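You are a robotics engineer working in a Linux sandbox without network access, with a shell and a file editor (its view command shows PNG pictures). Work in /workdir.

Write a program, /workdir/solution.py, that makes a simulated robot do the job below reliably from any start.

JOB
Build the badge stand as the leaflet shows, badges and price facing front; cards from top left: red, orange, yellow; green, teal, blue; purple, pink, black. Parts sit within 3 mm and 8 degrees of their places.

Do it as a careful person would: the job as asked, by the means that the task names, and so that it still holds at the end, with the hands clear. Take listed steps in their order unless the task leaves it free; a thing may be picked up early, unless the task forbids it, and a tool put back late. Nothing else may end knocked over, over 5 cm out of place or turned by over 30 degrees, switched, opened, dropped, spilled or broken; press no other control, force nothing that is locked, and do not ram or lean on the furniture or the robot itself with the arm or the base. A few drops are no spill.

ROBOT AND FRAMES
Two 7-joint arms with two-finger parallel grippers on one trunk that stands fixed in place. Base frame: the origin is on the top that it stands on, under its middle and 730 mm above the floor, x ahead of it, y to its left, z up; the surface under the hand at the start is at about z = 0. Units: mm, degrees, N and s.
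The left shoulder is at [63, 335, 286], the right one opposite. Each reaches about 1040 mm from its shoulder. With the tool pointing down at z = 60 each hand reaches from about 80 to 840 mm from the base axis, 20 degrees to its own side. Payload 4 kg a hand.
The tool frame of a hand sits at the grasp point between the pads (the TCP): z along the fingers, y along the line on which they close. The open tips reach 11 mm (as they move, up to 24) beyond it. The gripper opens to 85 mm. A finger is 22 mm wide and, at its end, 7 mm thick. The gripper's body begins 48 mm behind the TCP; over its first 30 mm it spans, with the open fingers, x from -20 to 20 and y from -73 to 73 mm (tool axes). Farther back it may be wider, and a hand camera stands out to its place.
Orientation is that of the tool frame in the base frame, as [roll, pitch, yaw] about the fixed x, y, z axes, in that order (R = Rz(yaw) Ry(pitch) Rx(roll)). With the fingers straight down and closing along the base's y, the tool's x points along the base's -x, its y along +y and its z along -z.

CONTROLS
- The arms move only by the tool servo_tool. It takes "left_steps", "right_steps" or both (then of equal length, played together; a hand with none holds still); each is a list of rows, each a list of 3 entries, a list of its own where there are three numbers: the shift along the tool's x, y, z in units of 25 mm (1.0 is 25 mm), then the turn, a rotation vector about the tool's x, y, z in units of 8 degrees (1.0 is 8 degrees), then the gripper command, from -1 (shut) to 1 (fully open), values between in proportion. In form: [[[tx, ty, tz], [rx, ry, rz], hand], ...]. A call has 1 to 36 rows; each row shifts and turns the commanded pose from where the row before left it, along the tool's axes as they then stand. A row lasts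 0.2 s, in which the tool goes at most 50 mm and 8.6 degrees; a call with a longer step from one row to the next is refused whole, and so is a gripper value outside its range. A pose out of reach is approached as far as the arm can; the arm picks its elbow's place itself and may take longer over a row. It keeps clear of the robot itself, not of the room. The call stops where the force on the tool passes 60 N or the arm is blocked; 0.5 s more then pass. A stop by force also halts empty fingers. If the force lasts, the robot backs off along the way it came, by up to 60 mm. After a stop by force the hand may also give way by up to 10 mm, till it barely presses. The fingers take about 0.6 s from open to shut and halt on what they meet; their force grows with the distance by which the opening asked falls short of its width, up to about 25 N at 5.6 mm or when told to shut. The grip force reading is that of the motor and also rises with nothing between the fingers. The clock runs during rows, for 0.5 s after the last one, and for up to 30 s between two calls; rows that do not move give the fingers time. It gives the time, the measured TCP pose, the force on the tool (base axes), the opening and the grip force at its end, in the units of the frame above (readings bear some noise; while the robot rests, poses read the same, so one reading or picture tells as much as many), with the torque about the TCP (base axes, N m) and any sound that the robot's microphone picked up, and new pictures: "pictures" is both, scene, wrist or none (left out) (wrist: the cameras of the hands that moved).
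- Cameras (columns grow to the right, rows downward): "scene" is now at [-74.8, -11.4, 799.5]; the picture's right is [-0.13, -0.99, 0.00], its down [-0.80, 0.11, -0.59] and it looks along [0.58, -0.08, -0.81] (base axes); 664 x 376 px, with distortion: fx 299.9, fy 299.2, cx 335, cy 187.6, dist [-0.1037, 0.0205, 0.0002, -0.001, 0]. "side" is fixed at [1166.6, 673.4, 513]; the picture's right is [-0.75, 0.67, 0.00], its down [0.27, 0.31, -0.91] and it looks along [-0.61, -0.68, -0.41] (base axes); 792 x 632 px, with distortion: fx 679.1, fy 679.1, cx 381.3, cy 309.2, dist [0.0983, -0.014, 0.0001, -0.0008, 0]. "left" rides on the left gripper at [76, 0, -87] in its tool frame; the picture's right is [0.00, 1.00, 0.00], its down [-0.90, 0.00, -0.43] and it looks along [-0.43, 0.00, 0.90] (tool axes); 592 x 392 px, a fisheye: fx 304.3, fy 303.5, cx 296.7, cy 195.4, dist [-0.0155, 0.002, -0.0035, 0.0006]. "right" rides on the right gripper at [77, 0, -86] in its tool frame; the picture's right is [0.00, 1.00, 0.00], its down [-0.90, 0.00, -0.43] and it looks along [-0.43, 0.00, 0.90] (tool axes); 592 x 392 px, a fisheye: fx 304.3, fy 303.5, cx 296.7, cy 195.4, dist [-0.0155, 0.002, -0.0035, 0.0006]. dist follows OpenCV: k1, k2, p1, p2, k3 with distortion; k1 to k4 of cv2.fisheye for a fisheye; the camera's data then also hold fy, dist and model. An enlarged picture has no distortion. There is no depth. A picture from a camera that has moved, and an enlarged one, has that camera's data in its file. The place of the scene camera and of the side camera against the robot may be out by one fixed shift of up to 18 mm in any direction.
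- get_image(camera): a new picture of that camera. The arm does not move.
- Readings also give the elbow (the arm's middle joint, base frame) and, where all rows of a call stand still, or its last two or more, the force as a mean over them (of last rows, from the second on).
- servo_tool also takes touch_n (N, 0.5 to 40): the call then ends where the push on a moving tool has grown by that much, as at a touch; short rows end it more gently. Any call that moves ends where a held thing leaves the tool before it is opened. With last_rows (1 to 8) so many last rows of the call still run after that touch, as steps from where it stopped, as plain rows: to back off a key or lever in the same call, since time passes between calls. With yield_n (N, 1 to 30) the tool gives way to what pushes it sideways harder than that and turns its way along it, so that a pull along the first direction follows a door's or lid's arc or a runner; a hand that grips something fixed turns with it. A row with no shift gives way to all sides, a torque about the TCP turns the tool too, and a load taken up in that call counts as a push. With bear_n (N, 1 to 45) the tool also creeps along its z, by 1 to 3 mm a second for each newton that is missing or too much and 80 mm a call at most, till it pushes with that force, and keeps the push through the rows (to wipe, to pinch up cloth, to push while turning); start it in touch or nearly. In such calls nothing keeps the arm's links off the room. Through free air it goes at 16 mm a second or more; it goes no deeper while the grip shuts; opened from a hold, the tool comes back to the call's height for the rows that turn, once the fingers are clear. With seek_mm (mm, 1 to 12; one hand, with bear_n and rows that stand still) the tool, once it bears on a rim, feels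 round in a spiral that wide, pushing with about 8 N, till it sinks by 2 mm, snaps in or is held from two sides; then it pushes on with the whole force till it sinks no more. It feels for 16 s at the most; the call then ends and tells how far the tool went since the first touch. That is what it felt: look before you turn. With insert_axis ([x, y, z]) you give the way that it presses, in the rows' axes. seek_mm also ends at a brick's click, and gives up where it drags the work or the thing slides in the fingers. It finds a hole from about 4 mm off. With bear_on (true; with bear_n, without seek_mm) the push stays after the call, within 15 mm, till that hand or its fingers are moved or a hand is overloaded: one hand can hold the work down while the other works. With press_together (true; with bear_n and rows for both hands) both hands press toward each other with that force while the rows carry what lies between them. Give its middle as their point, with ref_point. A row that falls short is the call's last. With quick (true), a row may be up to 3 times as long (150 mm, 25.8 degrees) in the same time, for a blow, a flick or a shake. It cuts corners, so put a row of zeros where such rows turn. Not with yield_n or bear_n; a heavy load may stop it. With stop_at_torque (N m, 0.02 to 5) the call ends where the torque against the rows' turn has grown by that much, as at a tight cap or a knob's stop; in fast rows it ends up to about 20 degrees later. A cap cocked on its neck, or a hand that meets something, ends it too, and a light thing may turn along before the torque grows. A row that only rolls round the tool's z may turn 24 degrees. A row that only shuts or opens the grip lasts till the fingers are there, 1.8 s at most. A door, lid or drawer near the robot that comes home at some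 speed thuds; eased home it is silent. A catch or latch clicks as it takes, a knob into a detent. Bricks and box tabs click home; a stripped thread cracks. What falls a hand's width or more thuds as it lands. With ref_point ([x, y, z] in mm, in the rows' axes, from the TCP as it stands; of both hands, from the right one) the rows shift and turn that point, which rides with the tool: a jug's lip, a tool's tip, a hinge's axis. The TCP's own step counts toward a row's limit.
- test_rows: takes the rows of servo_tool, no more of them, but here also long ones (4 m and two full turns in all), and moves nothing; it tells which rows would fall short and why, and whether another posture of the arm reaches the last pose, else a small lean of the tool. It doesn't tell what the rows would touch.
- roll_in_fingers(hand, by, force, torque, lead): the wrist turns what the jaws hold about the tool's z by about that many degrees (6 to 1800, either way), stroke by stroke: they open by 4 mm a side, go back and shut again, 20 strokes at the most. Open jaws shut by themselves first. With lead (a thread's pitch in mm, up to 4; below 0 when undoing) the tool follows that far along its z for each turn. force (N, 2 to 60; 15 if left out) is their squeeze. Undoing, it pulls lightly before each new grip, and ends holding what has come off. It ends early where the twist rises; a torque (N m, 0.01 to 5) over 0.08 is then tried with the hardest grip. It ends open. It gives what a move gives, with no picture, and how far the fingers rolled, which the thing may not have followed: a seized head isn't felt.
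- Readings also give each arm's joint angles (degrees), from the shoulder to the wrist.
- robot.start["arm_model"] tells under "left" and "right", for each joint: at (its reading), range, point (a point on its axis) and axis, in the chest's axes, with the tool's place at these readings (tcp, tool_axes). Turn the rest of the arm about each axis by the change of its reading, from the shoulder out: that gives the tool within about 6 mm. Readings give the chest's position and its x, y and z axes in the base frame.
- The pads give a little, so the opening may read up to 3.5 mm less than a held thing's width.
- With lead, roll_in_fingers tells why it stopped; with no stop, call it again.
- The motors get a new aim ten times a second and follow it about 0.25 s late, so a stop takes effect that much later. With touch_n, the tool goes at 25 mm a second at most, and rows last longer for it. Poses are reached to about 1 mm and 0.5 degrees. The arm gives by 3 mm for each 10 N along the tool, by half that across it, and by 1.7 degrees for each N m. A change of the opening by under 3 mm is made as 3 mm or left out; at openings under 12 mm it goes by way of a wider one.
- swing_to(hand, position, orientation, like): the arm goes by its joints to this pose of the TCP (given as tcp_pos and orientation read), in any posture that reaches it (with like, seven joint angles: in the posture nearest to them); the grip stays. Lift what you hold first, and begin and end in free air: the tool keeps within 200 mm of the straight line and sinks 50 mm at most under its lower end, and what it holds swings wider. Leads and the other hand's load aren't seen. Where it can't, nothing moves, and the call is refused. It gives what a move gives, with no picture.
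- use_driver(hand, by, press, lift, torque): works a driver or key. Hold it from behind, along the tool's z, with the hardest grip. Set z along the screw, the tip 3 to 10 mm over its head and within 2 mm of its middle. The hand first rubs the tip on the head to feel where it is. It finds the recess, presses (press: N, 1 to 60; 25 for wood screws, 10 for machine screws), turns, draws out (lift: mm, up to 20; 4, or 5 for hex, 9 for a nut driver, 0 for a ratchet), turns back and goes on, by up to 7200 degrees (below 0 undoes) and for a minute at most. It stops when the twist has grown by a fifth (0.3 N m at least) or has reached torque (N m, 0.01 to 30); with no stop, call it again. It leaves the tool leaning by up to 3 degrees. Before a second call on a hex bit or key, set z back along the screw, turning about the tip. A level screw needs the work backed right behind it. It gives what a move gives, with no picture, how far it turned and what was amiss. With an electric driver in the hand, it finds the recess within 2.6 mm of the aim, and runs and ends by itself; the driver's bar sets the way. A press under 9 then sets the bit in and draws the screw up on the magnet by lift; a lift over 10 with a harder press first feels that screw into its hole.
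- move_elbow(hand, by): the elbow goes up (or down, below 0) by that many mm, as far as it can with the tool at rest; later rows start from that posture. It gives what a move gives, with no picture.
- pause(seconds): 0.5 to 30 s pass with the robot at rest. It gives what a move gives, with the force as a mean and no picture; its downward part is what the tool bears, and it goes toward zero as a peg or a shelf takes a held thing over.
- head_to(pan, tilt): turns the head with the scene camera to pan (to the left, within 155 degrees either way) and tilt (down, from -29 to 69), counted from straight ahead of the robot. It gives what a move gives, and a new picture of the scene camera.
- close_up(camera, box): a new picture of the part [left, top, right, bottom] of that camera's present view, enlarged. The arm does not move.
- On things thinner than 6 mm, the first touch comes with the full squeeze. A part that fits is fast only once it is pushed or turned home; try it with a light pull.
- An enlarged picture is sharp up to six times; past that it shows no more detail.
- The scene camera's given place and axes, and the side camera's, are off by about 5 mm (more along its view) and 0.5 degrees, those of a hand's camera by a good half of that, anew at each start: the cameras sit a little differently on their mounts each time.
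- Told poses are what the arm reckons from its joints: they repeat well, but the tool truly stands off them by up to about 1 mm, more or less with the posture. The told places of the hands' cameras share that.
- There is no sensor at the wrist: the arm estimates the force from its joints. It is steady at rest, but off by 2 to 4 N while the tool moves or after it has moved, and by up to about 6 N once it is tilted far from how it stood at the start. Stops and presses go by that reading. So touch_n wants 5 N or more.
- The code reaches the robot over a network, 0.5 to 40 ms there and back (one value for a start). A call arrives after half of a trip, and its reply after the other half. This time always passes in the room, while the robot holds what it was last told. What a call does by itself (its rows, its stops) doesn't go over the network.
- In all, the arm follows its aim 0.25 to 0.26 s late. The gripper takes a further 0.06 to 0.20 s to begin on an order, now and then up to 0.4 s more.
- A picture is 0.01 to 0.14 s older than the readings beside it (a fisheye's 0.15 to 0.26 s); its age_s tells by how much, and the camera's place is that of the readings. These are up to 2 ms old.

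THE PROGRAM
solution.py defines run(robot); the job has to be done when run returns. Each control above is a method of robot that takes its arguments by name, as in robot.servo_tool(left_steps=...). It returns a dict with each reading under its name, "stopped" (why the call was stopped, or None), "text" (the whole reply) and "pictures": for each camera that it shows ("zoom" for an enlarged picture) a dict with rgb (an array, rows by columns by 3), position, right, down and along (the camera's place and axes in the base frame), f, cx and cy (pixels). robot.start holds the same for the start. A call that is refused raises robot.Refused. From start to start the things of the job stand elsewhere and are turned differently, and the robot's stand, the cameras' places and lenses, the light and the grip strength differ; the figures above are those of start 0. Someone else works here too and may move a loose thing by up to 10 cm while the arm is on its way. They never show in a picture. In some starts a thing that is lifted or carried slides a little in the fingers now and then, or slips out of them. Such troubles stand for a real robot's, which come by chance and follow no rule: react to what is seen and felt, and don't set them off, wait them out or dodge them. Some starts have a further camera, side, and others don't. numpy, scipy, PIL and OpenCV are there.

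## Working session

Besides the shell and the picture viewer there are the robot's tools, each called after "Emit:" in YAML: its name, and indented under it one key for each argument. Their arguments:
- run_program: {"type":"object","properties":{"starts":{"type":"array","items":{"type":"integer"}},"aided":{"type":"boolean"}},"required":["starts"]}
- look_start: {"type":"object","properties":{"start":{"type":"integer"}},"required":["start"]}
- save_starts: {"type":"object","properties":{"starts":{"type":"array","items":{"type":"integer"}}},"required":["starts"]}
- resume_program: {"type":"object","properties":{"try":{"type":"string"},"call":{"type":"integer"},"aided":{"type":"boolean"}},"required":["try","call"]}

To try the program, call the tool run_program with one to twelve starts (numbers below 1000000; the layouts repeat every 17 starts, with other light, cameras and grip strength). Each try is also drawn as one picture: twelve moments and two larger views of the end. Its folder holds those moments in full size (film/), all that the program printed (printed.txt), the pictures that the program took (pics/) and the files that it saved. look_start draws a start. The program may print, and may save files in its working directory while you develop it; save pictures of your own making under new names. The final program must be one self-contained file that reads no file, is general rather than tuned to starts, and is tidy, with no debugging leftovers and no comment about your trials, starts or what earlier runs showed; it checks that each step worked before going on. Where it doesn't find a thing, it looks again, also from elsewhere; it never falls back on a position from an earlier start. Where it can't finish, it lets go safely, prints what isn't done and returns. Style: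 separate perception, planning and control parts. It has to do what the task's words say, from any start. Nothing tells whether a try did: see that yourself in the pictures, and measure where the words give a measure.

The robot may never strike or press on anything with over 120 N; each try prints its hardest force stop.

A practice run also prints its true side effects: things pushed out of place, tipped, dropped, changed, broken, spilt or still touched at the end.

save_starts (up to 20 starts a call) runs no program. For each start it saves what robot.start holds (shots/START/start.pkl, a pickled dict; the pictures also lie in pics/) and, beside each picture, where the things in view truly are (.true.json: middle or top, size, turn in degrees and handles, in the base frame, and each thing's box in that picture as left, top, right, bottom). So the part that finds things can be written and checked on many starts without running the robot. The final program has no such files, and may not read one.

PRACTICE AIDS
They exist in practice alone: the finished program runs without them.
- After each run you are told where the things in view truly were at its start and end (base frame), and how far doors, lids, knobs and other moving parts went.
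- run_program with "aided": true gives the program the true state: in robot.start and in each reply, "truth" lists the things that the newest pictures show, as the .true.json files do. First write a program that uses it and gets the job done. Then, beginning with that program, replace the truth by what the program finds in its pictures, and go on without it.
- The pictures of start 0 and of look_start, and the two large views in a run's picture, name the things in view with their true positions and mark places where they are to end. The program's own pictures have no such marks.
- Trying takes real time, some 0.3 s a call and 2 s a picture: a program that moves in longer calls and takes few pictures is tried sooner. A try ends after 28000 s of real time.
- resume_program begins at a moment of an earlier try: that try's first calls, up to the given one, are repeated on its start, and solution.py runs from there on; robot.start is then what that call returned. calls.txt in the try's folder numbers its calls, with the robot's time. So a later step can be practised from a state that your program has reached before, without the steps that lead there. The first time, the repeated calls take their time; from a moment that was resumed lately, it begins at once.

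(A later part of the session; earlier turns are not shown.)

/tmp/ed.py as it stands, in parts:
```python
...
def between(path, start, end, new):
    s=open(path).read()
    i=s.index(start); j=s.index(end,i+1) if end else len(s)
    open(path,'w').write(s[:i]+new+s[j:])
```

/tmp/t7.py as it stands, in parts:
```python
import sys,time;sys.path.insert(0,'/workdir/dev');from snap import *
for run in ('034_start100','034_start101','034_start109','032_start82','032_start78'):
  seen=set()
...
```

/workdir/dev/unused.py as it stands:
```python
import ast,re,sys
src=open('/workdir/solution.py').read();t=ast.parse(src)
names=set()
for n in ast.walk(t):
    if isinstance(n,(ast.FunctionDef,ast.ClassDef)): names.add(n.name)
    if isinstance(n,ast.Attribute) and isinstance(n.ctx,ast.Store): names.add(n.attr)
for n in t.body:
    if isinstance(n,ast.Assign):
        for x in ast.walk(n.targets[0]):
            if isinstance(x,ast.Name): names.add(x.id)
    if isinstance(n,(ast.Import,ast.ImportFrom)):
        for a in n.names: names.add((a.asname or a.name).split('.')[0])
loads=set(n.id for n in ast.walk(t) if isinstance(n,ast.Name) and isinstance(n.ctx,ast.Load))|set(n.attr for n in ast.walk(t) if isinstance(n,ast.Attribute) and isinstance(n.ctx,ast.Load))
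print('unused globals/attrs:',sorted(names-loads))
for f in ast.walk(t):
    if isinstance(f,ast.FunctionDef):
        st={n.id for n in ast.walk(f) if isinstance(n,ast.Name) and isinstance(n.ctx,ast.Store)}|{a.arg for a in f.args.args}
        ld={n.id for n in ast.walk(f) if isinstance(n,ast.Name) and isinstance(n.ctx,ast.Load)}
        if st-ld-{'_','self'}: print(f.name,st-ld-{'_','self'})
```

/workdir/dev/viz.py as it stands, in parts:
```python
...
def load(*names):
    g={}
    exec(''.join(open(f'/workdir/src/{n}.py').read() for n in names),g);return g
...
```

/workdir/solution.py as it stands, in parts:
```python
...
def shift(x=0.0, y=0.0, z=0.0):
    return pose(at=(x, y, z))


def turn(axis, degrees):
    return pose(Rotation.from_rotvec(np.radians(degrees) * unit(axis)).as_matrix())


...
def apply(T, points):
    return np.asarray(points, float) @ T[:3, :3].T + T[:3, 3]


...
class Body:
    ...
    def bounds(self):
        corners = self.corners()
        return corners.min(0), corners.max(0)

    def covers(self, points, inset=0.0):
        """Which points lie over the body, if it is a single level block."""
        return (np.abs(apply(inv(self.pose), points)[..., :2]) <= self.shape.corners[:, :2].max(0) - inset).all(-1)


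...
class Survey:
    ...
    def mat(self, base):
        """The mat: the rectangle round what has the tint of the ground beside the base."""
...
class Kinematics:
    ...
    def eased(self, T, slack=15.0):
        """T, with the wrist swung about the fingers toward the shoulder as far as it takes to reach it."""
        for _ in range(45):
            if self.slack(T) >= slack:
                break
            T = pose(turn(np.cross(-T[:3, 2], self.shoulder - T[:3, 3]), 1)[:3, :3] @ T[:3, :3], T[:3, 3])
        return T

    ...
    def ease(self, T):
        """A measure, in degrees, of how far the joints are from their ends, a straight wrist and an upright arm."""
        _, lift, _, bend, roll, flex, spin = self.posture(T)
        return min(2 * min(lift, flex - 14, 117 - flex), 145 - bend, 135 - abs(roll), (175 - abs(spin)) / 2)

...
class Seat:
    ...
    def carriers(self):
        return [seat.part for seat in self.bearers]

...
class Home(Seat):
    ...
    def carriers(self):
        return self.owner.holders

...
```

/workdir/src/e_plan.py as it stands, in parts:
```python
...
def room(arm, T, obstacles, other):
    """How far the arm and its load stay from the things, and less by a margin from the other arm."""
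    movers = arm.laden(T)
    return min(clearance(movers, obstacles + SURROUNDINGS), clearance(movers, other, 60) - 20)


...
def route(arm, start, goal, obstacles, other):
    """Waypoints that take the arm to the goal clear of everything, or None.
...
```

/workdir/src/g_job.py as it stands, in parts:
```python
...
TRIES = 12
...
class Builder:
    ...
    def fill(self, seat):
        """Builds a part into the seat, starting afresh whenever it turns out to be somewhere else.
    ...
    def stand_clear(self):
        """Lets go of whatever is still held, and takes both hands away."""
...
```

```bash
cd /workdir && cat > /tmp/e.py <<'E'
import sys;sys.path.insert(0,'/workdir/dev');from ed import *
P='src/e_plan.py'
between(P,'''    (low, high), middle = mat.bounds(), arm.load.middle''','def route(arm','''    (low, high), middle = mat.bounds(), arm.load.middle
    if mat.covers(middle, 50):
        return []
    inward = (np.clip(middle, low + 130, high - 130) - middle) * (1, 1, 0)
    for share, rise, swerve in itertools.product((1, 0.7), (15, 25, 40), (0, 25, -25)):
        step = apply(turn(Z, swerve), share * inward)
        way = [arm.kin.eased(shift(*s * step + rise * Z) @ arm.aim, 4) for s in np.linspace(0, 1, 7)]
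        if all(arm.kin.ease(T) > 8 and room(arm, T, obstacles, other) > 15 for T in way):
            return [way[0], way[-1]]
    return []


''')
E
python3 /tmp/e.py; dev/build.sh; awk 'length>120' solution.py; sed -i "s/'034_start100','034_start101','034_start109','032_start82','032_start78'/'034_start100','034_start109','032_start82'/" /tmp/t7.py; python3 /tmp/t7.py 2>&1 | sed 's/array//g'; ls runs/034_start100/seat0*
```

```text
100 left cheek [774. -45.  31.] way [([774., -45.,  46.]), ([682., -45.,  46.])] then [([682., -45., 106.]), ([609., -83., 106.]), ([609., -83.,  41.])] 0.01
100 right cheek [783. 123. 152.] way [([785., 123., 167.]), ([684., 123., 167.])] then [([609., 113., 167.]), ([609., 113.,  41.])] 0.01
109 left cheek [725. -45.  31.] way [([725., -45.,  46.]), ([634., -45.,  46.])] then [([634., -45.,  66.]), ([561., -84.,  66.]), ([561., -84.,  41.])] 0.01
109 right cheek [725. 125.  31.] way [([725., 125.,  46.]), ([643.,  87.,  46.])] then [([560., 113.,  46.]), ([560., 113.,  41.])] 0.02
109 low rail [448.  47.  31.] way [] then [([448.,  47., 145.]), ([607.,  15., 145.]), ([607.,  15.,  65.])] 0.07
109 left dowel [725. 254.  31.] way [([725., 254.,  46.]), ([634., 252.,  46.])] then [([634., 252., 215.]), ([ 515., -100.,  215.]), ([ 515., -100.,  135.])] 0.01
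109 right dowel [725. 325.  31.] way [([725., 325.,  46.]), ([673., 220.,  46.])] then [([673., 220., 155.]), ([514., 129., 155.]), ([514., 129., 135.])] 0.01
109 header [ 576. -322.   31.] way [([ 576., -322.,   46.]), ([ 576., -222.,   46.])] then [([ 576., -222.,  243.]), ([515.,  14., 243.]), ([515.,  14., 223.])] 0.01
t82 left cheek [675. -44.  31.] way [([675., -44.,  46.]), ([584., -44.,  46.])] then [([584., -44.,  66.]), ([511., -82.,  66.]), ([511., -82.,  41.])] 0.01
t82 right cheek [676. 126.  32.] way [([676., 126.,  47.]), ([593.,  87.,  47.])] then [([511., 113.,  47.]), ([511., 113.,  41.])] 0.02
t82 left dowel [676. 325.  32.] way [([676., 325.,  57.]), ([584., 254.,  57.])] then [([584., 254., 215.]), ([463., -98., 215.]), ([463., -98., 135.])] 0.03
t82 right dowel [675. 256.  31.] way [([675., 256.,  46.]), ([584., 254.,  46.])] then [([584., 254., 155.]), ([465., 130., 155.]), ([465., 130., 135.])] 0.01
t82 header [ 488. -351.   31.] way [([ 488., -351.,   46.]), ([ 518., -222.,   46.])] then [([ 518., -222.,  244.]), ([464.,  15., 244.]), ([464.,  15., 224.])] 0.01
runs/034_start100/seat00_45.pkl
runs/034_start100/seat01_184.pkl
runs/034_start100/seat01_321.pkl
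runs/034_start100/seat01_68.pkl
```

```bash
cd /workdir && for s in 101 109; do echo == $s; grep -n -E "DROP|TROUBLE in (pick|travel|install|rescue)|FOUND|UNSEEN|SHOVE|SETDOWN| RESCUE|HANDED" runs/034_start$s/trace.txt | cut -c1-170 | head -34; done
```

```text
== 101
141:[211 t=379]  DROP red card [515.94 -34.56 189.55]
153:[245 t=496]  FOUND red card [599.72 -34.69  78.39] x [ 0.36 -0.91 -0.2 ] z [-0.8  -0.41  0.45] TRUE red badge card [599.0, -36.0, 76.0] yaw 111.0 tilt 117 z [52.0, 10
168:[264 t=544]  RESCUE
180:[287 t=604]   HANDED True left [ 0.    0.   82.76] [ 0.  0. -1.] w 1.6 F [ 2.8  2.6 -1.1]
253:[373 t=754]  DROP teal card [510.12 221.03  81.54]
262:[404 t=832]  FOUND teal card [511.   221.61  43.94] x [-0.  1.  0.] z [ 0.06 -0.    1.  ] TRUE teal badge card [514.0, 221.0, 44.0] yaw 90.0 tilt 4 z [9.0, 79.0]
267:[413 t=860] TROUBLE in install Dropped the teal card slipped out of the fingers
275:[444 t=969]  FOUND teal card [548.73 163.43  22.39] x [ 0.41  0.86 -0.3 ] z [ 0.91 -0.39  0.13] TRUE teal badge card [549.0, 162.0, 20.0] yaw 65.0 tilt 82 z [4.0, 36.
288:[460 t=1020]  RESCUE
289:[460 t=1020]  SHOVE teal card
291:[466 t=1068] TROUBLE in rescue Mislaid the teal card had to be shifted
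298:[494 t=1162]  FOUND teal card [660.69 168.71  14.8 ] x [-0.  1.  0.] z [ 1.  0. -0.] TRUE teal badge card [661.0, 168.0, 12.0] yaw 90.0 tilt 90 z [9.0, 15.0]
311:[508 t=1197]  RESCUE
323:[538 t=1285]   HANDED True right [ 0.    0.   82.76] [ 0.  0. -1.] w 1.6 F [ 0.4 -0.4  1.2]
396:[623 t=1430]  DROP black card [606.36  77.2  149.61]
403:[658 t=1525]  FOUND black card [607.75  78.06  87.47] x [0. 1. 0.] z [ 0.11 -0.    0.99] TRUE blue badge card [564.0, 76.0, 118.0] yaw 90.0 tilt 6 z [83.0, 153.0]
466:[728 t=1697] TROUBLE in pick Mislaid the header is not where it was
480:[759 t=1810]  FOUND header [ 635.17 -282.41   29.48] x [ 1.   -0.01  0.  ] z [-0. -0.  1.] TRUE header sign [636.0, -283.0, 30.0] yaw 180.0 tilt 0 z [9.0, 51.0]
497:[805 t=1951]  FOUND header [ 598.72 -190.35   20.08] x [-0.96 -0.28 -0.  ] z [-0.28  0.96  0.  ] TRUE header sign [599.0, -191.0, 20.0] yaw -164.0 tilt 90 z [9.0, 31.
498:[805 t=1951]  RESCUE
509:[827 t=1998]   HANDED True left [45.   -0.   40.28] [ 0.  0. -1.] w 22.0 F [ 0.9  2.3 -0.3]
523:[851 t=2031] TROUBLE in install Mislaid the header does not seem to sit right
528:[881 t=2119]  FOUND header [512.52  16.57 216.91] x [-0.  1.  0.] z [ 0. -0.  1.] TRUE header sign [513.0, 15.0, 217.0] yaw -90.0 tilt 0 z [196.0, 238.0]
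594:[950 t=2241] TROUBLE in install Mislaid the price slate does not seem to sit right
603:[982 t=2327]  FOUND price slate [644.78  16.56  35.74] x [-0.  1.  0.] z [ 0. -0.  1.] TRUE price slate [645.0, 15.0, 36.0] yaw 90.0 tilt 0 z [20.0, 52.0]
== 109
104:[156 t=317] TROUBLE in install Mislaid the plain rail does not seem to sit right
113:[188 t=390]  FOUND plain rail [559.88  14.04  82.8 ] x [-0.  1. -0.] z [0. 0. 1.] TRUE plain rail [560.0, 14.0, 83.0] yaw -90.0 tilt 0 z [72.0, 94.0]
260:[385 t=708]  DROP blue card [510.84 320.22 221.05]
272:[413 t=790]  FOUND blue card [536.03 309.72  40.96] x [-0.  1.  0.] z [0.76 0.   0.65] TRUE blue badge card [537.0, 310.0, 39.0] yaw 90.0 tilt 49 z [14.0, 65.0]
273:[413 t=790]  RESCUE
278:[417 t=812] TROUBLE in pick Trouble the right arm finds no way
279:[417 t=812] TROUBLE in rescue Trouble the right arm finds no way
283:[418 t=813]  RESCUE
288:[422 t=829] TROUBLE in pick Trouble the right arm finds no way
289:[422 t=829] TROUBLE in rescue Trouble the right arm finds no way
350:[484 t=925]  RESCUE
353:[490 t=940] TROUBLE in pick Mislaid the blue card is not where it was
354:[490 t=940] TROUBLE in rescue Mislaid the blue card is not where it was
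361:[515 t=1025]  FOUND blue card [544.23 309.77  23.89] x [-0.  1. -0.] z [0.99 0.   0.12] TRUE blue badge card [544.0, 310.0, 22.0] yaw 90.0 tilt 83 z [15.0, 30.0]
362:[515 t=1025]  RESCUE
371:[533 t=1078] TROUBLE in rescue Dropped the blue card slipped out of the fingers
385:[568 t=1214]  FOUND blue card [ 657.74 -233.26   14.37] x [ 0.99 -0.13  0.  ] z [-0.13 -0.99  0.  ] TRUE blue badge card [658.0, -233.0, 12.0] yaw -8.0 tilt 90 z [9.0
386:[568 t=1214]  RESCUE
400:[595 t=1290]   HANDED True left [ 0.    0.   82.76] [ 0.  0. -1.] w 1.6 F [-0.2 -1.4  0.7]
477:[694 t=1470] TROUBLE in install Mislaid the header does not seem to sit right
484:[726 t=1561]  FOUND header [515.07  14.17 217.19] x [-0.  1. -0.] z [0. 0. 1.] TRUE header sign [515.0, 15.0, 217.0] yaw 90.0 tilt 0 z [196.0, 238.0]
```

```bash
cd /workdir && cat > /tmp/e.py <<'E'
import sys;sys.path.insert(0,'/workdir/dev');from ed import *
G='src/g_job.py'
between(G,'''        """Fills the seats in the leaflet's order;''','''    def stand_clear(''','''        """Fills the seats in the leaflet's order; one that keeps failing has another turn after the next step."""
        turns = {seat: number for number, step in enumerate(self.steps) for seat in step}
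        while due := [seat for seat in turns if seat.part is None and seat.tries < TRIES and all(seat.carriers())]:
            seat = min(due, key=lambda seat: turns[seat] + seat.tries / 5)
            try:
                self.fill(seat)
            except Trouble as trouble:
                print(trouble)
                seat.tries += 1
                self.stand_clear()

''')
E
python3 /tmp/e.py; dev/build.sh; awk 'length>120' solution.py; python3 dev/unused.py; python3 -c "import solution"; python3 -m pyflakes solution.py 2>/dev/null | head; cp -r src src_035; diff <(cat src_033/*.py) <(cat src/*.py) | grep -c '^[<>]'; sed -n '/^def run/,$p' solution.py
```

```text
unused globals/attrs: ['__len__']
probes {'eye'}
170
def run(robot):
    builder = Builder(robot)
    try:
        builder.survey()
        builder.build()
        if not builder.review():
            builder.build()
    except Exception as trouble:
        print(f"stopping: {trouble}")
    builder.stand_clear()
    undone = [seat.name for seat in builder.seats if seat.part is None] if builder.seats else ["the whole stand"]
    print("not done: " + ", ".join(undone) if undone else "the stand is built")
```

Emit:
run_program:
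  starts: [112,113,114,115,116,117,118,119,120,121,122,123]

```text
start 112: the program ran to its end; ended at 1033 s after 560 calls; force stops 0; side effects: none; picture: runs/035_start112/film.png
truly, at the start (base frame, mm): stepped cheek middle [725.0, -45.0, 57.0], turned 90.0 degrees; stepped cheek middle [725.0, 125.0, 57.0], turned 90.0 degrees; plain rail middle [575.0, -157.0, 20.0], turned 180.0 degrees; plain rail middle [575.0, -267.0, 20.0], turned 180.0 degrees; drilled rail middle [575.0, -212.0, 20.0], turned 180.0 degrees; dowel post middle [725.0, 255.0, 61.0], turned 90.0 degrees; dowel post middle [725.0, 325.0, 61.0], turned 90.0 degrees; header sign middle [575.0, -322.0, 30.0], turned 180.0 degrees; price slate middle [660.0, 320.0, 25.0], turned 90.0 degrees; red badge card middle [563.0, 220.0, 44.0], turned 90.0 degrees; orange badge card middle [663.0, 220.0, 44.0], turned 90.0 degrees; yellow badge card middle [463.0, 320.0, 44.0], turned 90.0 degrees; green badge card middle [613.0, 220.0, 44.0], turned 90.0 degrees; teal badge card middle [513.0, 220.0, 44.0], turned 90.0 degrees; blue badge card middle [513.0, 320.0, 44.0], turned 90.0 degrees; purple badge card middle [463.0, 220.0, 44.0], turned 90.0 degrees
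truly, at the end (base frame, mm): stepped cheek middle [561.0, -83.0, 66.0], turned 180.0 degrees; stepped cheek middle [561.0, 113.0, 66.0], turned -180.0 degrees; plain rail middle [607.0, 14.0, 53.0], turned 90.0 degrees; plain rail middle [560.0, 15.0, 83.0], turned -90.0 degrees; drilled rail middle [515.0, 14.0, 113.0], turned -90.0 degrees; dowel post middle [515.0, -100.0, 160.0], turned 90.0 degrees; dowel post middle [515.0, 128.0, 160.0], turned 90.0 degrees; header sign middle [515.0, 15.0, 217.0], turned -90.0 degrees; price slate middle [645.0, 14.0, 36.0], turned 90.0 degrees; red badge card middle [521.0, -47.0, 148.0], turned 90.0 degrees; orange badge card middle [521.0, 15.0, 148.0], turned 90.0 degrees; yellow badge card middle [521.0, 76.0, 148.0], turned 90.0 degrees; green badge card middle [566.0, -47.0, 118.0], turned 90.0 degrees; teal badge card middle [566.0, 15.0, 118.0], turned 90.0 degrees; blue badge card middle [566.0, 77.0, 118.0], turned 90.0 degrees; purple badge card middle [612.0, -47.0, 88.0], turned 90.0 degrees
the plain rail is not where it was
the stand is built

start 113: the program ran to its end; ended at 1009 s after 546 calls; force stops 0; side effects: none; picture: runs/035_start113/film.png
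truly, at the start (base frame, mm): stepped cheek middle [725.0, -45.0, 57.0], turned 90.0 degrees; stepped cheek middle [725.0, 125.0, 57.0], turned 90.0 degrees; plain rail middle [575.0, -157.0, 20.0], turned 180.0 degrees; plain rail middle [575.0, -267.0, 20.0], turned 180.0 degrees; drilled rail middle [575.0, -212.0, 20.0], turned 180.0 degrees; dowel post middle [725.0, 255.0, 61.0], turned 90.0 degrees; dowel post middle [725.0, 325.0, 61.0], turned 90.0 degrees; header sign middle [593.0, -353.0, 30.0], turned -177.0 degrees; price slate middle [660.0, 320.0, 25.0], turned 90.0 degrees; red badge card middle [563.0, 220.0, 44.0], turned 90.0 degrees; orange badge card middle [663.0, 220.0, 44.0], turned 90.0 degrees; yellow badge card middle [463.0, 320.0, 44.0], turned 90.0 degrees; green badge card middle [613.0, 220.0, 44.0], turned 90.0 degrees; teal badge card middle [513.0, 220.0, 44.0], turned 90.0 degrees; blue badge card middle [513.0, 320.0, 44.0], turned 90.0 degrees; purple badge card middle [463.0, 220.0, 44.0], turned 90.0 degrees
truly, at the end (base frame, mm): stepped cheek middle [560.0, -83.0, 66.0], turned -180.0 degrees; stepped cheek middle [561.0, 113.0, 66.0], turned -180.0 degrees; plain rail middle [560.0, 15.0, 83.0], turned 90.0 degrees; plain rail middle [606.0, 16.0, 53.0], turned 90.0 degrees; drilled rail middle [514.0, 15.0, 113.0], turned -90.0 degrees; dowel post middle [514.0, -98.0, 160.0], turned 67.0 degrees; dowel post middle [515.0, 129.0, 160.0], turned 89.0 degrees; header sign middle [514.0, 16.0, 217.0], turned -90.0 degrees; price slate middle [645.0, 14.0, 36.0], turned 90.0 degrees; red badge card middle [520.0, -46.0, 148.0], turned 90.0 degrees; orange badge card middle [520.0, 16.0, 148.0], turned 90.0 degrees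; yellow badge card middle [520.0, 77.0, 148.0], turned 90.0 degrees; green badge card middle [566.0, -47.0, 118.0], turned 90.0 degrees; teal badge card middle [566.0, 15.0, 118.0], turned 90.0 degrees; blue badge card middle [566.0, 76.0, 118.0], turned 90.0 degrees; purple badge card middle [611.0, -47.0, 88.0], turned 90.0 degrees
the plain rail slipped out of the fingers
the stand is built

start 114: the program ran to its end; ended at 882 s after 508 calls; force stops 0; side effects: none; picture: runs/035_start114/film.png
truly, at the start (base frame, mm): stepped cheek middle [725.0, -45.0, 57.0], turned 90.0 degrees; stepped cheek middle [725.0, 125.0, 57.0], turned 90.0 degrees; plain rail middle [575.0, -157.0, 20.0], turned 180.0 degrees; plain rail middle [575.0, -267.0, 20.0], turned 180.0 degrees; drilled rail middle [575.0, -212.0, 20.0], turned 180.0 degrees; dowel post middle [725.0, 255.0, 61.0], turned 90.0 degrees; dowel post middle [725.0, 325.0, 61.0], turned 90.0 degrees; header sign middle [575.0, -322.0, 30.0], turned 180.0 degrees; price slate middle [660.0, 320.0, 25.0], turned 90.0 degrees; red badge card middle [563.0, 220.0, 44.0], turned 90.0 degrees; orange badge card middle [663.0, 220.0, 44.0], turned 90.0 degrees; yellow badge card middle [463.0, 320.0, 44.0], turned 90.0 degrees; green badge card middle [613.0, 220.0, 44.0], turned 90.0 degrees; teal badge card middle [513.0, 220.0, 44.0], turned 90.0 degrees; blue badge card middle [513.0, 320.0, 44.0], turned 90.0 degrees; purple badge card middle [463.0, 220.0, 44.0], turned 90.0 degrees
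truly, at the end (base frame, mm): stepped cheek middle [560.0, -83.0, 66.0], turned -180.0 degrees; stepped cheek middle [561.0, 113.0, 66.0], turned 180.0 degrees; plain rail middle [561.0, 15.0, 83.0], turned 90.0 degrees; plain rail middle [606.0, 15.0, 53.0], turned -90.0 degrees; drilled rail middle [514.0, 15.0, 113.0], turned -90.0 degrees; dowel post middle [514.0, 129.0, 160.0], turned 89.0 degrees; dowel post middle [514.0, -99.0, 160.0], turned 90.0 degrees; header sign middle [515.0, 15.0, 217.0], turned -90.0 degrees; price slate middle [645.0, 15.0, 36.0], turned 90.0 degrees; red badge card middle [520.0, -46.0, 148.0], turned 90.0 degrees; orange badge card middle [520.0, 15.0, 148.0], turned 90.0 degrees; yellow badge card middle [520.0, 77.0, 148.0], turned 90.0 degrees; green badge card middle [566.0, -48.0, 118.0], turned 90.0 degrees; teal badge card middle [566.0, 15.0, 118.0], turned 90.0 degrees; blue badge card middle [566.0, 76.0, 118.0], turned 90.0 degrees; purple badge card middle [612.0, -48.0, 88.0], turned 90.0 degrees
the stand is built

start 115: the program ran to its end; ended at 880 s after 504 calls; force stops 0; side effects: none; picture: runs/035_start115/film.png
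truly, at the start (base frame, mm): stepped cheek middle [725.0, -45.0, 57.0], turned 90.0 degrees; stepped cheek middle [725.0, 125.0, 57.0], turned 90.0 degrees; plain rail middle [575.0, -157.0, 20.0], turned 180.0 degrees; plain rail middle [575.0, -267.0, 20.0], turned 180.0 degrees; drilled rail middle [575.0, -212.0, 20.0], turned 180.0 degrees; dowel post middle [725.0, 255.0, 61.0], turned 90.0 degrees; dowel post middle [725.0, 325.0, 61.0], turned 90.0 degrees; header sign middle [761.0, -144.0, 30.0], turned 91.0 degrees; price slate middle [660.0, 320.0, 25.0], turned 90.0 degrees; red badge card middle [563.0, 220.0, 44.0], turned 90.0 degrees; orange badge card middle [663.0, 220.0, 44.0], turned 90.0 degrees; yellow badge card middle [463.0, 320.0, 44.0], turned 90.0 degrees; green badge card middle [613.0, 220.0, 44.0], turned 90.0 degrees; teal badge card middle [513.0, 220.0, 44.0], turned 90.0 degrees; blue badge card middle [513.0, 320.0, 44.0], turned 90.0 degrees; purple badge card middle [463.0, 220.0, 44.0], turned 90.0 degrees
truly, at the end (base frame, mm): stepped cheek middle [560.0, -83.0, 66.0], turned 180.0 degrees; stepped cheek middle [560.0, 113.0, 66.0], turned 180.0 degrees; plain rail middle [559.0, 15.0, 83.0], turned -90.0 degrees; plain rail middle [606.0, 15.0, 53.0], turned -90.0 degrees; drilled rail middle [514.0, 15.0, 113.0], turned -90.0 degrees; dowel post middle [514.0, 129.0, 160.0], turned 89.0 degrees; dowel post middle [514.0, -99.0, 160.0], turned 91.0 degrees; header sign middle [514.0, 15.0, 217.0], turned 90.0 degrees; price slate middle [645.0, 15.0, 36.0], turned 90.0 degrees; red badge card middle [519.0, -47.0, 148.0], turned 90.0 degrees; orange badge card middle [519.0, 15.0, 148.0], turned 90.0 degrees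; yellow badge card middle [519.0, 76.0, 148.0], turned 90.0 degrees; green badge card middle [565.0, -48.0, 118.0], turned 90.0 degrees; teal badge card middle [565.0, 14.0, 118.0], turned 90.0 degrees; blue badge card middle [565.0, 76.0, 118.0], turned 90.0 degrees; purple badge card middle [611.0, -48.0, 88.0], turned 90.0 degrees
the stand is built

start 116: the program ran to its end; ended at 902 s after 503 calls; force stops 0; side effects: none; picture: runs/035_start116/film.png
truly, at the start (base frame, mm): stepped cheek middle [675.0, -45.0, 57.0], turned 90.0 degrees; stepped cheek middle [675.0, 125.0, 57.0], turned 90.0 degrees; plain rail middle [568.0, -155.0, 20.0], turned -178.0 degrees; plain rail middle [548.0, -253.0, 20.0], turned -178.0 degrees; drilled rail middle [525.0, -212.0, 20.0], turned 180.0 degrees; dowel post middle [675.0, 255.0, 61.0], turned 90.0 degrees; dowel post middle [675.0, 325.0, 61.0], turned 90.0 degrees; header sign middle [487.0, -352.0, 30.0], turned 0.0 degrees; price slate middle [610.0, 320.0, 25.0], turned 90.0 degrees; red badge card middle [513.0, 220.0, 44.0], turned 90.0 degrees; orange badge card middle [613.0, 220.0, 44.0], turned 90.0 degrees; yellow badge card middle [413.0, 320.0, 44.0], turned 90.0 degrees; green badge card middle [563.0, 220.0, 44.0], turned 90.0 degrees; teal badge card middle [463.0, 220.0, 44.0], turned 90.0 degrees; blue badge card middle [463.0, 320.0, 44.0], turned 90.0 degrees; purple badge card middle [413.0, 220.0, 44.0], turned 90.0 degrees
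truly, at the end (base frame, mm): stepped cheek middle [511.0, -83.0, 66.0], turned 180.0 degrees; stepped cheek middle [511.0, 113.0, 66.0], turned 180.0 degrees; plain rail middle [557.0, 14.0, 53.0], turned 90.0 degrees; plain rail middle [510.0, 14.0, 83.0], turned -90.0 degrees; drilled rail middle [464.0, 14.0, 113.0], turned -90.0 degrees; dowel post middle [464.0, 128.0, 160.0], turned 90.0 degrees; dowel post middle [464.0, -99.0, 160.0], turned 90.0 degrees; header sign middle [464.0, 15.0, 217.0], turned 90.0 degrees; price slate middle [595.0, 15.0, 36.0], turned 90.0 degrees; red badge card middle [470.0, -48.0, 148.0], turned 90.0 degrees; orange badge card middle [470.0, 14.0, 148.0], turned 90.0 degrees; yellow badge card middle [470.0, 76.0, 148.0], turned 90.0 degrees; green badge card middle [516.0, -47.0, 118.0], turned 90.0 degrees; teal badge card middle [516.0, 14.0, 118.0], turned 90.0 degrees; blue badge card middle [516.0, 76.0, 118.0], turned 90.0 degrees; purple badge card middle [562.0, -49.0, 88.0], turned 90.0 degrees
the stand is built

start 117: the program ran to its end; ended at 935 s after 520 calls; force stops 0; side effects: none; picture: runs/035_start117/film.png
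truly, at the start (base frame, mm): stepped cheek middle [775.0, -45.0, 57.0], turned 90.0 degrees; stepped cheek middle [775.0, 125.0, 57.0], turned 90.0 degrees; plain rail middle [710.0, -366.0, 11.0], turned 0.0 degrees; plain rail middle [625.0, -267.0, 20.0], turned 180.0 degrees; drilled rail middle [625.0, -212.0, 20.0], turned 180.0 degrees; dowel post middle [775.0, 255.0, 61.0], turned 90.0 degrees; dowel post middle [775.0, 325.0, 61.0], turned 90.0 degrees; header sign middle [625.0, -322.0, 30.0], turned 180.0 degrees; price slate middle [710.0, 320.0, 25.0], turned 90.0 degrees; red badge card middle [613.0, 220.0, 44.0], turned 90.0 degrees; orange badge card middle [713.0, 220.0, 44.0], turned 90.0 degrees; yellow badge card middle [513.0, 320.0, 44.0], turned 90.0 degrees; green badge card middle [663.0, 220.0, 44.0], turned 90.0 degrees; teal badge card middle [563.0, 220.0, 44.0], turned 90.0 degrees; blue badge card middle [563.0, 320.0, 44.0], turned 90.0 degrees; purple badge card middle [513.0, 220.0, 44.0], turned 90.0 degrees
truly, at the end (base frame, mm): stepped cheek middle [610.0, -83.0, 66.0], turned 180.0 degrees; stepped cheek middle [610.0, 113.0, 66.0], turned -180.0 degrees; plain rail middle [655.0, 14.0, 53.0], turned -90.0 degrees; plain rail middle [609.0, 15.0, 83.0], turned 90.0 degrees; drilled rail middle [563.0, 14.0, 113.0], turned 90.0 degrees; dowel post middle [563.0, -100.0, 160.0], turned 90.0 degrees; dowel post middle [564.0, 128.0, 160.0], turned 90.0 degrees; header sign middle [564.0, 14.0, 217.0], turned -90.0 degrees; price slate middle [695.0, 14.0, 36.0], turned 90.0 degrees; red badge card middle [569.0, -48.0, 148.0], turned 90.0 degrees; orange badge card middle [569.0, 14.0, 148.0], turned 90.0 degrees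; yellow badge card middle [569.0, 76.0, 148.0], turned 90.0 degrees; green badge card middle [615.0, -48.0, 118.0], turned 90.0 degrees; teal badge card middle [615.0, 14.0, 118.0], turned 90.0 degrees; blue badge card middle [615.0, 76.0, 118.0], turned 90.0 degrees; purple badge card middle [661.0, -47.0, 88.0], turned 90.0 degrees
the stand is built

start 118: the program ran to its end; ended at 1046 s after 569 calls; force stops 0; side effects: none; picture: runs/035_start118/film.png
truly, at the start (base frame, mm): stepped cheek middle [725.0, -45.0, 57.0], turned 90.0 degrees; stepped cheek middle [725.0, 125.0, 57.0], turned 90.0 degrees; plain rail middle [575.0, -157.0, 20.0], turned 180.0 degrees; plain rail middle [626.0, -263.0, 20.0], turned -6.0 degrees; drilled rail middle [575.0, -212.0, 20.0], turned 180.0 degrees; dowel post middle [725.0, 255.0, 61.0], turned 90.0 degrees; dowel post middle [725.0, 325.0, 61.0], turned 90.0 degrees; header sign middle [575.0, -322.0, 30.0], turned 180.0 degrees; price slate middle [660.0, 320.0, 25.0], turned 90.0 degrees; red badge card middle [563.0, 220.0, 44.0], turned 90.0 degrees; orange badge card middle [663.0, 220.0, 44.0], turned 90.0 degrees; yellow badge card middle [463.0, 320.0, 44.0], turned 90.0 degrees; green badge card middle [613.0, 220.0, 44.0], turned 90.0 degrees; teal badge card middle [513.0, 220.0, 44.0], turned 90.0 degrees; blue badge card middle [513.0, 320.0, 44.0], turned 90.0 degrees; purple badge card middle [463.0, 220.0, 44.0], turned 90.0 degrees
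truly, at the end (base frame, mm): stepped cheek middle [559.0, -83.0, 66.0], turned 180.0 degrees; stepped cheek middle [560.0, 113.0, 66.0], turned -180.0 degrees; plain rail middle [606.0, 15.0, 53.0], turned -90.0 degrees; plain rail middle [560.0, 15.0, 83.0], turned -90.0 degrees; drilled rail middle [514.0, 15.0, 113.0], turned 90.0 degrees; dowel post middle [514.0, 129.0, 160.0], turned 90.0 degrees; dowel post middle [513.0, -99.0, 160.0], turned 90.0 degrees; header sign middle [514.0, 15.0, 217.0], turned -90.0 degrees; price slate middle [645.0, 15.0, 36.0], turned 90.0 degrees; red badge card middle [519.0, -46.0, 148.0], turned 90.0 degrees; orange badge card middle [519.0, 16.0, 148.0], turned 90.0 degrees; yellow badge card middle [520.0, 77.0, 148.0], turned 90.0 degrees; green badge card middle [565.0, -47.0, 118.0], turned 90.0 degrees; teal badge card middle [566.0, 15.0, 118.0], turned 90.0 degrees; blue badge card middle [566.0, 77.0, 118.0], turned 90.0 degrees; purple badge card middle [611.0, -48.0, 88.0], turned 90.0 degrees
the plain rail is not where it was
the stand is built

start 119: the program ran to its end; ended at 1172 s after 626 calls; force stops 0; side effects: none; picture: runs/035_start119/film.png
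truly, at the start (base frame, mm): stepped cheek middle [725.0, -45.0, 57.0], turned 90.0 degrees; stepped cheek middle [725.0, 125.0, 57.0], turned 90.0 degrees; plain rail middle [575.0, -157.0, 20.0], turned 180.0 degrees; plain rail middle [575.0, -267.0, 20.0], turned 180.0 degrees; drilled rail middle [575.0, -212.0, 20.0], turned 180.0 degrees; dowel post middle [725.0, 255.0, 61.0], turned 90.0 degrees; dowel post middle [725.0, 325.0, 61.0], turned 90.0 degrees; header sign middle [575.0, -322.0, 30.0], turned 180.0 degrees; price slate middle [660.0, 320.0, 25.0], turned 90.0 degrees; red badge card middle [563.0, 220.0, 44.0], turned 90.0 degrees; orange badge card middle [663.0, 220.0, 44.0], turned 90.0 degrees; yellow badge card middle [463.0, 320.0, 44.0], turned 90.0 degrees; green badge card middle [613.0, 220.0, 44.0], turned 90.0 degrees; teal badge card middle [513.0, 220.0, 44.0], turned 90.0 degrees; blue badge card middle [513.0, 320.0, 44.0], turned 90.0 degrees; purple badge card middle [463.0, 220.0, 44.0], turned 90.0 degrees
truly, at the end (base frame, mm): stepped cheek middle [560.0, -83.0, 66.0], turned 180.0 degrees; stepped cheek middle [560.0, 113.0, 66.0], turned 180.0 degrees; plain rail middle [560.0, 15.0, 83.0], turned -90.0 degrees; plain rail middle [606.0, 14.0, 53.0], turned 90.0 degrees; drilled rail middle [514.0, 14.0, 113.0], turned -90.0 degrees; dowel post middle [514.0, -99.0, 160.0], turned 90.0 degrees; dowel post middle [514.0, 129.0, 160.0], turned 90.0 degrees; header sign middle [514.0, 15.0, 217.0], turned -90.0 degrees; price slate middle [645.0, 15.0, 36.0], turned 90.0 degrees; red badge card middle [519.0, -48.0, 148.0], turned 90.0 degrees; orange badge card middle [519.0, 14.0, 148.0], turned 90.0 degrees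; yellow badge card middle [519.0, 76.0, 148.0], turned 90.0 degrees; green badge card middle [565.0, -47.0, 118.0], turned 90.0 degrees; teal badge card middle [566.0, 14.0, 118.0], turned 90.0 degrees; blue badge card middle [566.0, 77.0, 118.0], turned 90.0 degrees; purple badge card middle [612.0, -48.0, 88.0], turned 90.0 degrees
the plain rail slipped out of the fingers
the teal card slipped out of the fingers
the stand is built

start 120: the program ran to its end; ended at 872 s after 499 calls; force stops 0; side effects: none; picture: runs/035_start120/film.png
truly, at the start (base frame, mm): stepped cheek middle [725.0, -45.0, 57.0], turned 90.0 degrees; stepped cheek middle [725.0, 125.0, 57.0], turned 90.0 degrees; plain rail middle [575.0, -157.0, 20.0], turned 180.0 degrees; plain rail middle [575.0, -267.0, 20.0], turned 180.0 degrees; drilled rail middle [575.0, -212.0, 20.0], turned 180.0 degrees; dowel post middle [725.0, 255.0, 61.0], turned 90.0 degrees; dowel post middle [725.0, 325.0, 61.0], turned 90.0 degrees; header sign middle [575.0, -322.0, 30.0], turned 180.0 degrees; price slate middle [660.0, 320.0, 25.0], turned 90.0 degrees; red badge card middle [563.0, 220.0, 44.0], turned 90.0 degrees; orange badge card middle [663.0, 220.0, 44.0], turned 90.0 degrees; yellow badge card middle [463.0, 320.0, 44.0], turned 90.0 degrees; green badge card middle [613.0, 220.0, 44.0], turned 90.0 degrees; teal badge card middle [513.0, 220.0, 44.0], turned 90.0 degrees; blue badge card middle [513.0, 320.0, 44.0], turned 90.0 degrees; purple badge card middle [463.0, 220.0, 44.0], turned 90.0 degrees
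truly, at the end (base frame, mm): stepped cheek middle [560.0, -83.0, 66.0], turned 180.0 degrees; stepped cheek middle [560.0, 113.0, 66.0], turned 180.0 degrees; plain rail middle [560.0, 15.0, 83.0], turned 90.0 degrees; plain rail middle [605.0, 14.0, 53.0], turned 90.0 degrees; drilled rail middle [514.0, 15.0, 113.0], turned -90.0 degrees; dowel post middle [514.0, -99.0, 160.0], turned 90.0 degrees; dowel post middle [514.0, 129.0, 160.0], turned 89.0 degrees; header sign middle [514.0, 15.0, 217.0], turned -90.0 degrees; price slate middle [645.0, 15.0, 36.0], turned 90.0 degrees; red badge card middle [519.0, -47.0, 148.0], turned 90.0 degrees; orange badge card middle [519.0, 14.0, 148.0], turned 90.0 degrees; yellow badge card middle [519.0, 77.0, 148.0], turned 90.0 degrees; green badge card middle [566.0, -48.0, 118.0], turned 90.0 degrees; teal badge card middle [566.0, 15.0, 118.0], turned 90.0 degrees; blue badge card middle [565.0, 76.0, 118.0], turned 90.0 degrees; purple badge card middle [611.0, -48.0, 88.0], turned 90.0 degrees
the stand is built

start 121: the program ran to its end; ended at 1014 s after 548 calls; force stops 0; side effects: none; picture: runs/035_start121/film.png
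truly, at the start (base frame, mm): stepped cheek middle [725.0, -45.0, 57.0], turned 90.0 degrees; stepped cheek middle [725.0, 125.0, 57.0], turned 90.0 degrees; plain rail middle [575.0, -157.0, 20.0], turned 180.0 degrees; plain rail middle [575.0, -267.0, 20.0], turned 180.0 degrees; drilled rail middle [575.0, -212.0, 20.0], turned 180.0 degrees; dowel post middle [725.0, 255.0, 61.0], turned 90.0 degrees; dowel post middle [725.0, 325.0, 61.0], turned 90.0 degrees; header sign middle [575.0, -322.0, 30.0], turned 180.0 degrees; price slate middle [660.0, 320.0, 25.0], turned 90.0 degrees; red badge card middle [563.0, 220.0, 44.0], turned 90.0 degrees; orange badge card middle [663.0, 220.0, 44.0], turned 90.0 degrees; yellow badge card middle [463.0, 320.0, 44.0], turned 90.0 degrees; green badge card middle [613.0, 220.0, 44.0], turned 90.0 degrees; teal badge card middle [513.0, 220.0, 44.0], turned 90.0 degrees; blue badge card middle [513.0, 320.0, 44.0], turned 90.0 degrees; purple badge card middle [463.0, 220.0, 44.0], turned 90.0 degrees
truly, at the end (base frame, mm): stepped cheek middle [560.0, -83.0, 66.0], turned 180.0 degrees; stepped cheek middle [561.0, 113.0, 66.0], turned -180.0 degrees; plain rail middle [560.0, 15.0, 83.0], turned -90.0 degrees; plain rail middle [607.0, 15.0, 53.0], turned 90.0 degrees; drilled rail middle [515.0, 15.0, 113.0], turned -90.0 degrees; dowel post middle [515.0, 129.0, 160.0], turned 90.0 degrees; dowel post middle [515.0, -99.0, 160.0], turned 90.0 degrees; header sign middle [516.0, 15.0, 217.0], turned -90.0 degrees; price slate middle [645.0, 16.0, 36.0], turned 90.0 degrees; red badge card middle [520.0, -47.0, 148.0], turned 90.0 degrees; orange badge card middle [520.0, 14.0, 148.0], turned 90.0 degrees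; yellow badge card middle [521.0, 76.0, 148.0], turned 90.0 degrees; green badge card middle [566.0, -48.0, 118.0], turned 90.0 degrees; teal badge card middle [566.0, 15.0, 118.0], turned 90.0 degrees; blue badge card middle [566.0, 77.0, 118.0], turned 90.0 degrees; purple badge card middle [612.0, -48.0, 88.0], turned 90.0 degrees
the header slipped out of the fingers
the stand is built

start 122: the program ran to its end; ended at 914 s after 531 calls; force stops 0; side effects: none; picture: runs/035_start122/film.png
truly, at the start (base frame, mm): stepped cheek middle [725.0, -45.0, 57.0], turned 90.0 degrees; stepped cheek middle [725.0, 125.0, 57.0], turned 90.0 degrees; plain rail middle [575.0, -157.0, 20.0], turned 180.0 degrees; plain rail middle [575.0, -267.0, 20.0], turned 180.0 degrees; drilled rail middle [575.0, -212.0, 20.0], turned 180.0 degrees; dowel post middle [725.0, 255.0, 61.0], turned 90.0 degrees; dowel post middle [725.0, 325.0, 61.0], turned 90.0 degrees; header sign middle [575.0, -322.0, 30.0], turned 180.0 degrees; price slate middle [660.0, 320.0, 25.0], turned 90.0 degrees; red badge card middle [563.0, 220.0, 44.0], turned 90.0 degrees; orange badge card middle [663.0, 220.0, 44.0], turned 90.0 degrees; yellow badge card middle [463.0, 320.0, 44.0], turned 90.0 degrees; green badge card middle [613.0, 220.0, 44.0], turned 90.0 degrees; teal badge card middle [513.0, 220.0, 44.0], turned 90.0 degrees; blue badge card middle [513.0, 320.0, 44.0], turned 90.0 degrees; purple badge card middle [463.0, 220.0, 44.0], turned 90.0 degrees
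truly, at the end (base frame, mm): stepped cheek middle [560.0, -83.0, 66.0], turned 180.0 degrees; stepped cheek middle [559.0, 113.0, 66.0], turned 180.0 degrees; plain rail middle [606.0, 14.0, 53.0], turned 90.0 degrees; plain rail middle [560.0, 14.0, 83.0], turned 90.0 degrees; drilled rail middle [514.0, 15.0, 113.0], turned 90.0 degrees; dowel post middle [514.0, 129.0, 160.0], turned 90.0 degrees; dowel post middle [514.0, -99.0, 160.0], turned 90.0 degrees; header sign middle [514.0, 16.0, 217.0], turned -90.0 degrees; price slate middle [645.0, 15.0, 36.0], turned 90.0 degrees; red badge card middle [520.0, -47.0, 148.0], turned 90.0 degrees; orange badge card middle [520.0, 15.0, 148.0], turned 90.0 degrees; yellow badge card middle [520.0, 77.0, 148.0], turned 90.0 degrees; green badge card middle [566.0, -48.0, 118.0], turned 90.0 degrees; teal badge card middle [565.0, 14.0, 118.0], turned 90.0 degrees; blue badge card middle [565.0, 76.0, 118.0], turned 90.0 degrees; purple badge card middle [612.0, -48.0, 88.0], turned 90.0 degrees
the stand is built

start 123: the program ran to its end; ended at 1026 s after 562 calls; force stops 0; side effects: none; picture: runs/035_start123/film.png
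truly, at the start (base frame, mm): stepped cheek middle [725.0, -45.0, 57.0], turned 90.0 degrees; stepped cheek middle [725.0, 125.0, 57.0], turned 90.0 degrees; plain rail middle [575.0, -157.0, 20.0], turned 180.0 degrees; plain rail middle [575.0, -267.0, 20.0], turned 180.0 degrees; drilled rail middle [575.0, -212.0, 20.0], turned 180.0 degrees; dowel post middle [725.0, 255.0, 61.0], turned 90.0 degrees; dowel post middle [725.0, 325.0, 61.0], turned 90.0 degrees; header sign middle [639.0, -325.0, 30.0], turned 7.0 degrees; price slate middle [660.0, 320.0, 25.0], turned 90.0 degrees; red badge card middle [563.0, 220.0, 44.0], turned 90.0 degrees; orange badge card middle [663.0, 220.0, 44.0], turned 90.0 degrees; yellow badge card middle [463.0, 320.0, 44.0], turned 90.0 degrees; green badge card middle [613.0, 220.0, 44.0], turned 90.0 degrees; teal badge card middle [513.0, 220.0, 44.0], turned 90.0 degrees; blue badge card middle [513.0, 320.0, 44.0], turned 90.0 degrees; purple badge card middle [463.0, 220.0, 44.0], turned 90.0 degrees
truly, at the end (base frame, mm): stepped cheek middle [559.0, -83.0, 66.0], turned 180.0 degrees; stepped cheek middle [560.0, 113.0, 66.0], turned 180.0 degrees; plain rail middle [559.0, 14.0, 83.0], turned -90.0 degrees; plain rail middle [606.0, 14.0, 53.0], turned -90.0 degrees; drilled rail middle [513.0, 14.0, 113.0], turned -90.0 degrees; dowel post middle [513.0, 128.0, 160.0], turned 90.0 degrees; dowel post middle [513.0, -99.0, 160.0], turned 90.0 degrees; header sign middle [513.0, 15.0, 217.0], turned 90.0 degrees; price slate middle [645.0, 15.0, 36.0], turned 90.0 degrees; red badge card middle [519.0, -48.0, 148.0], turned 90.0 degrees; orange badge card middle [519.0, 15.0, 148.0], turned 90.0 degrees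; yellow badge card middle [519.0, 76.0, 148.0], turned 90.0 degrees; green badge card middle [565.0, -48.0, 118.0], turned 90.0 degrees; teal badge card middle [565.0, 14.0, 118.0], turned 90.0 degrees; blue badge card middle [565.0, 76.0, 118.0], turned 90.0 degrees; purple badge card middle [611.0, -48.0, 88.0], turned 90.0 degrees
the yellow card slipped out of the fingers
the stand is built
```

```bash
cd /workdir; ls runs | tail -15; ls runs/035_start112; ls runs/035_start112/pics | tail -8; cat dev/mont.py; wc -l solution.py; tail -5 runs/035_start112/printed.txt
```

```text
034_start109
034_start110
034_start111
035_start112
035_start113
035_start114
035_start115
035_start116
035_start117
035_start118
035_start119
035_start120
035_start121
035_start122
035_start123
calls.txt
film
film.png
pics
printed.txt
solution.py
598_zoom.json
598_zoom.png
600_zoom.json
600_zoom.png
602_zoom.json
602_zoom.png
607_zoom.json
607_zoom.png
import sys,cv2,numpy as np
def mont(files,cols,out='/tmp/m.png',gamma=0.7,scale=1.0):
    ims=[cv2.imread(f) if isinstance(f,str) else f for f in files]
    h=max(i.shape[0] for i in ims);w=max(i.shape[1] for i in ims)
    ims=[np.pad(i,((0,h-i.shape[0]),(0,w-i.shape[1]),(0,0))) for i in ims]
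    while len(ims)%cols: ims.append(np.zeros_like(ims[0]))
    m=np.vstack([np.hstack(ims[i:i+cols]) for i in range(0,len(ims),cols)])
    m=((m/255.)**gamma*255).astype(np.uint8)
    if scale!=1: m=cv2.resize(m,None,fx=scale,fy=scale,interpolation=cv2.INTER_AREA)
    cv2.imwrite(out,m)
if __name__=='__main__': mont(sys.argv[2:],int(sys.argv[1]))
2700 solution.py
the plain rail is not where it was
the stand is built
```

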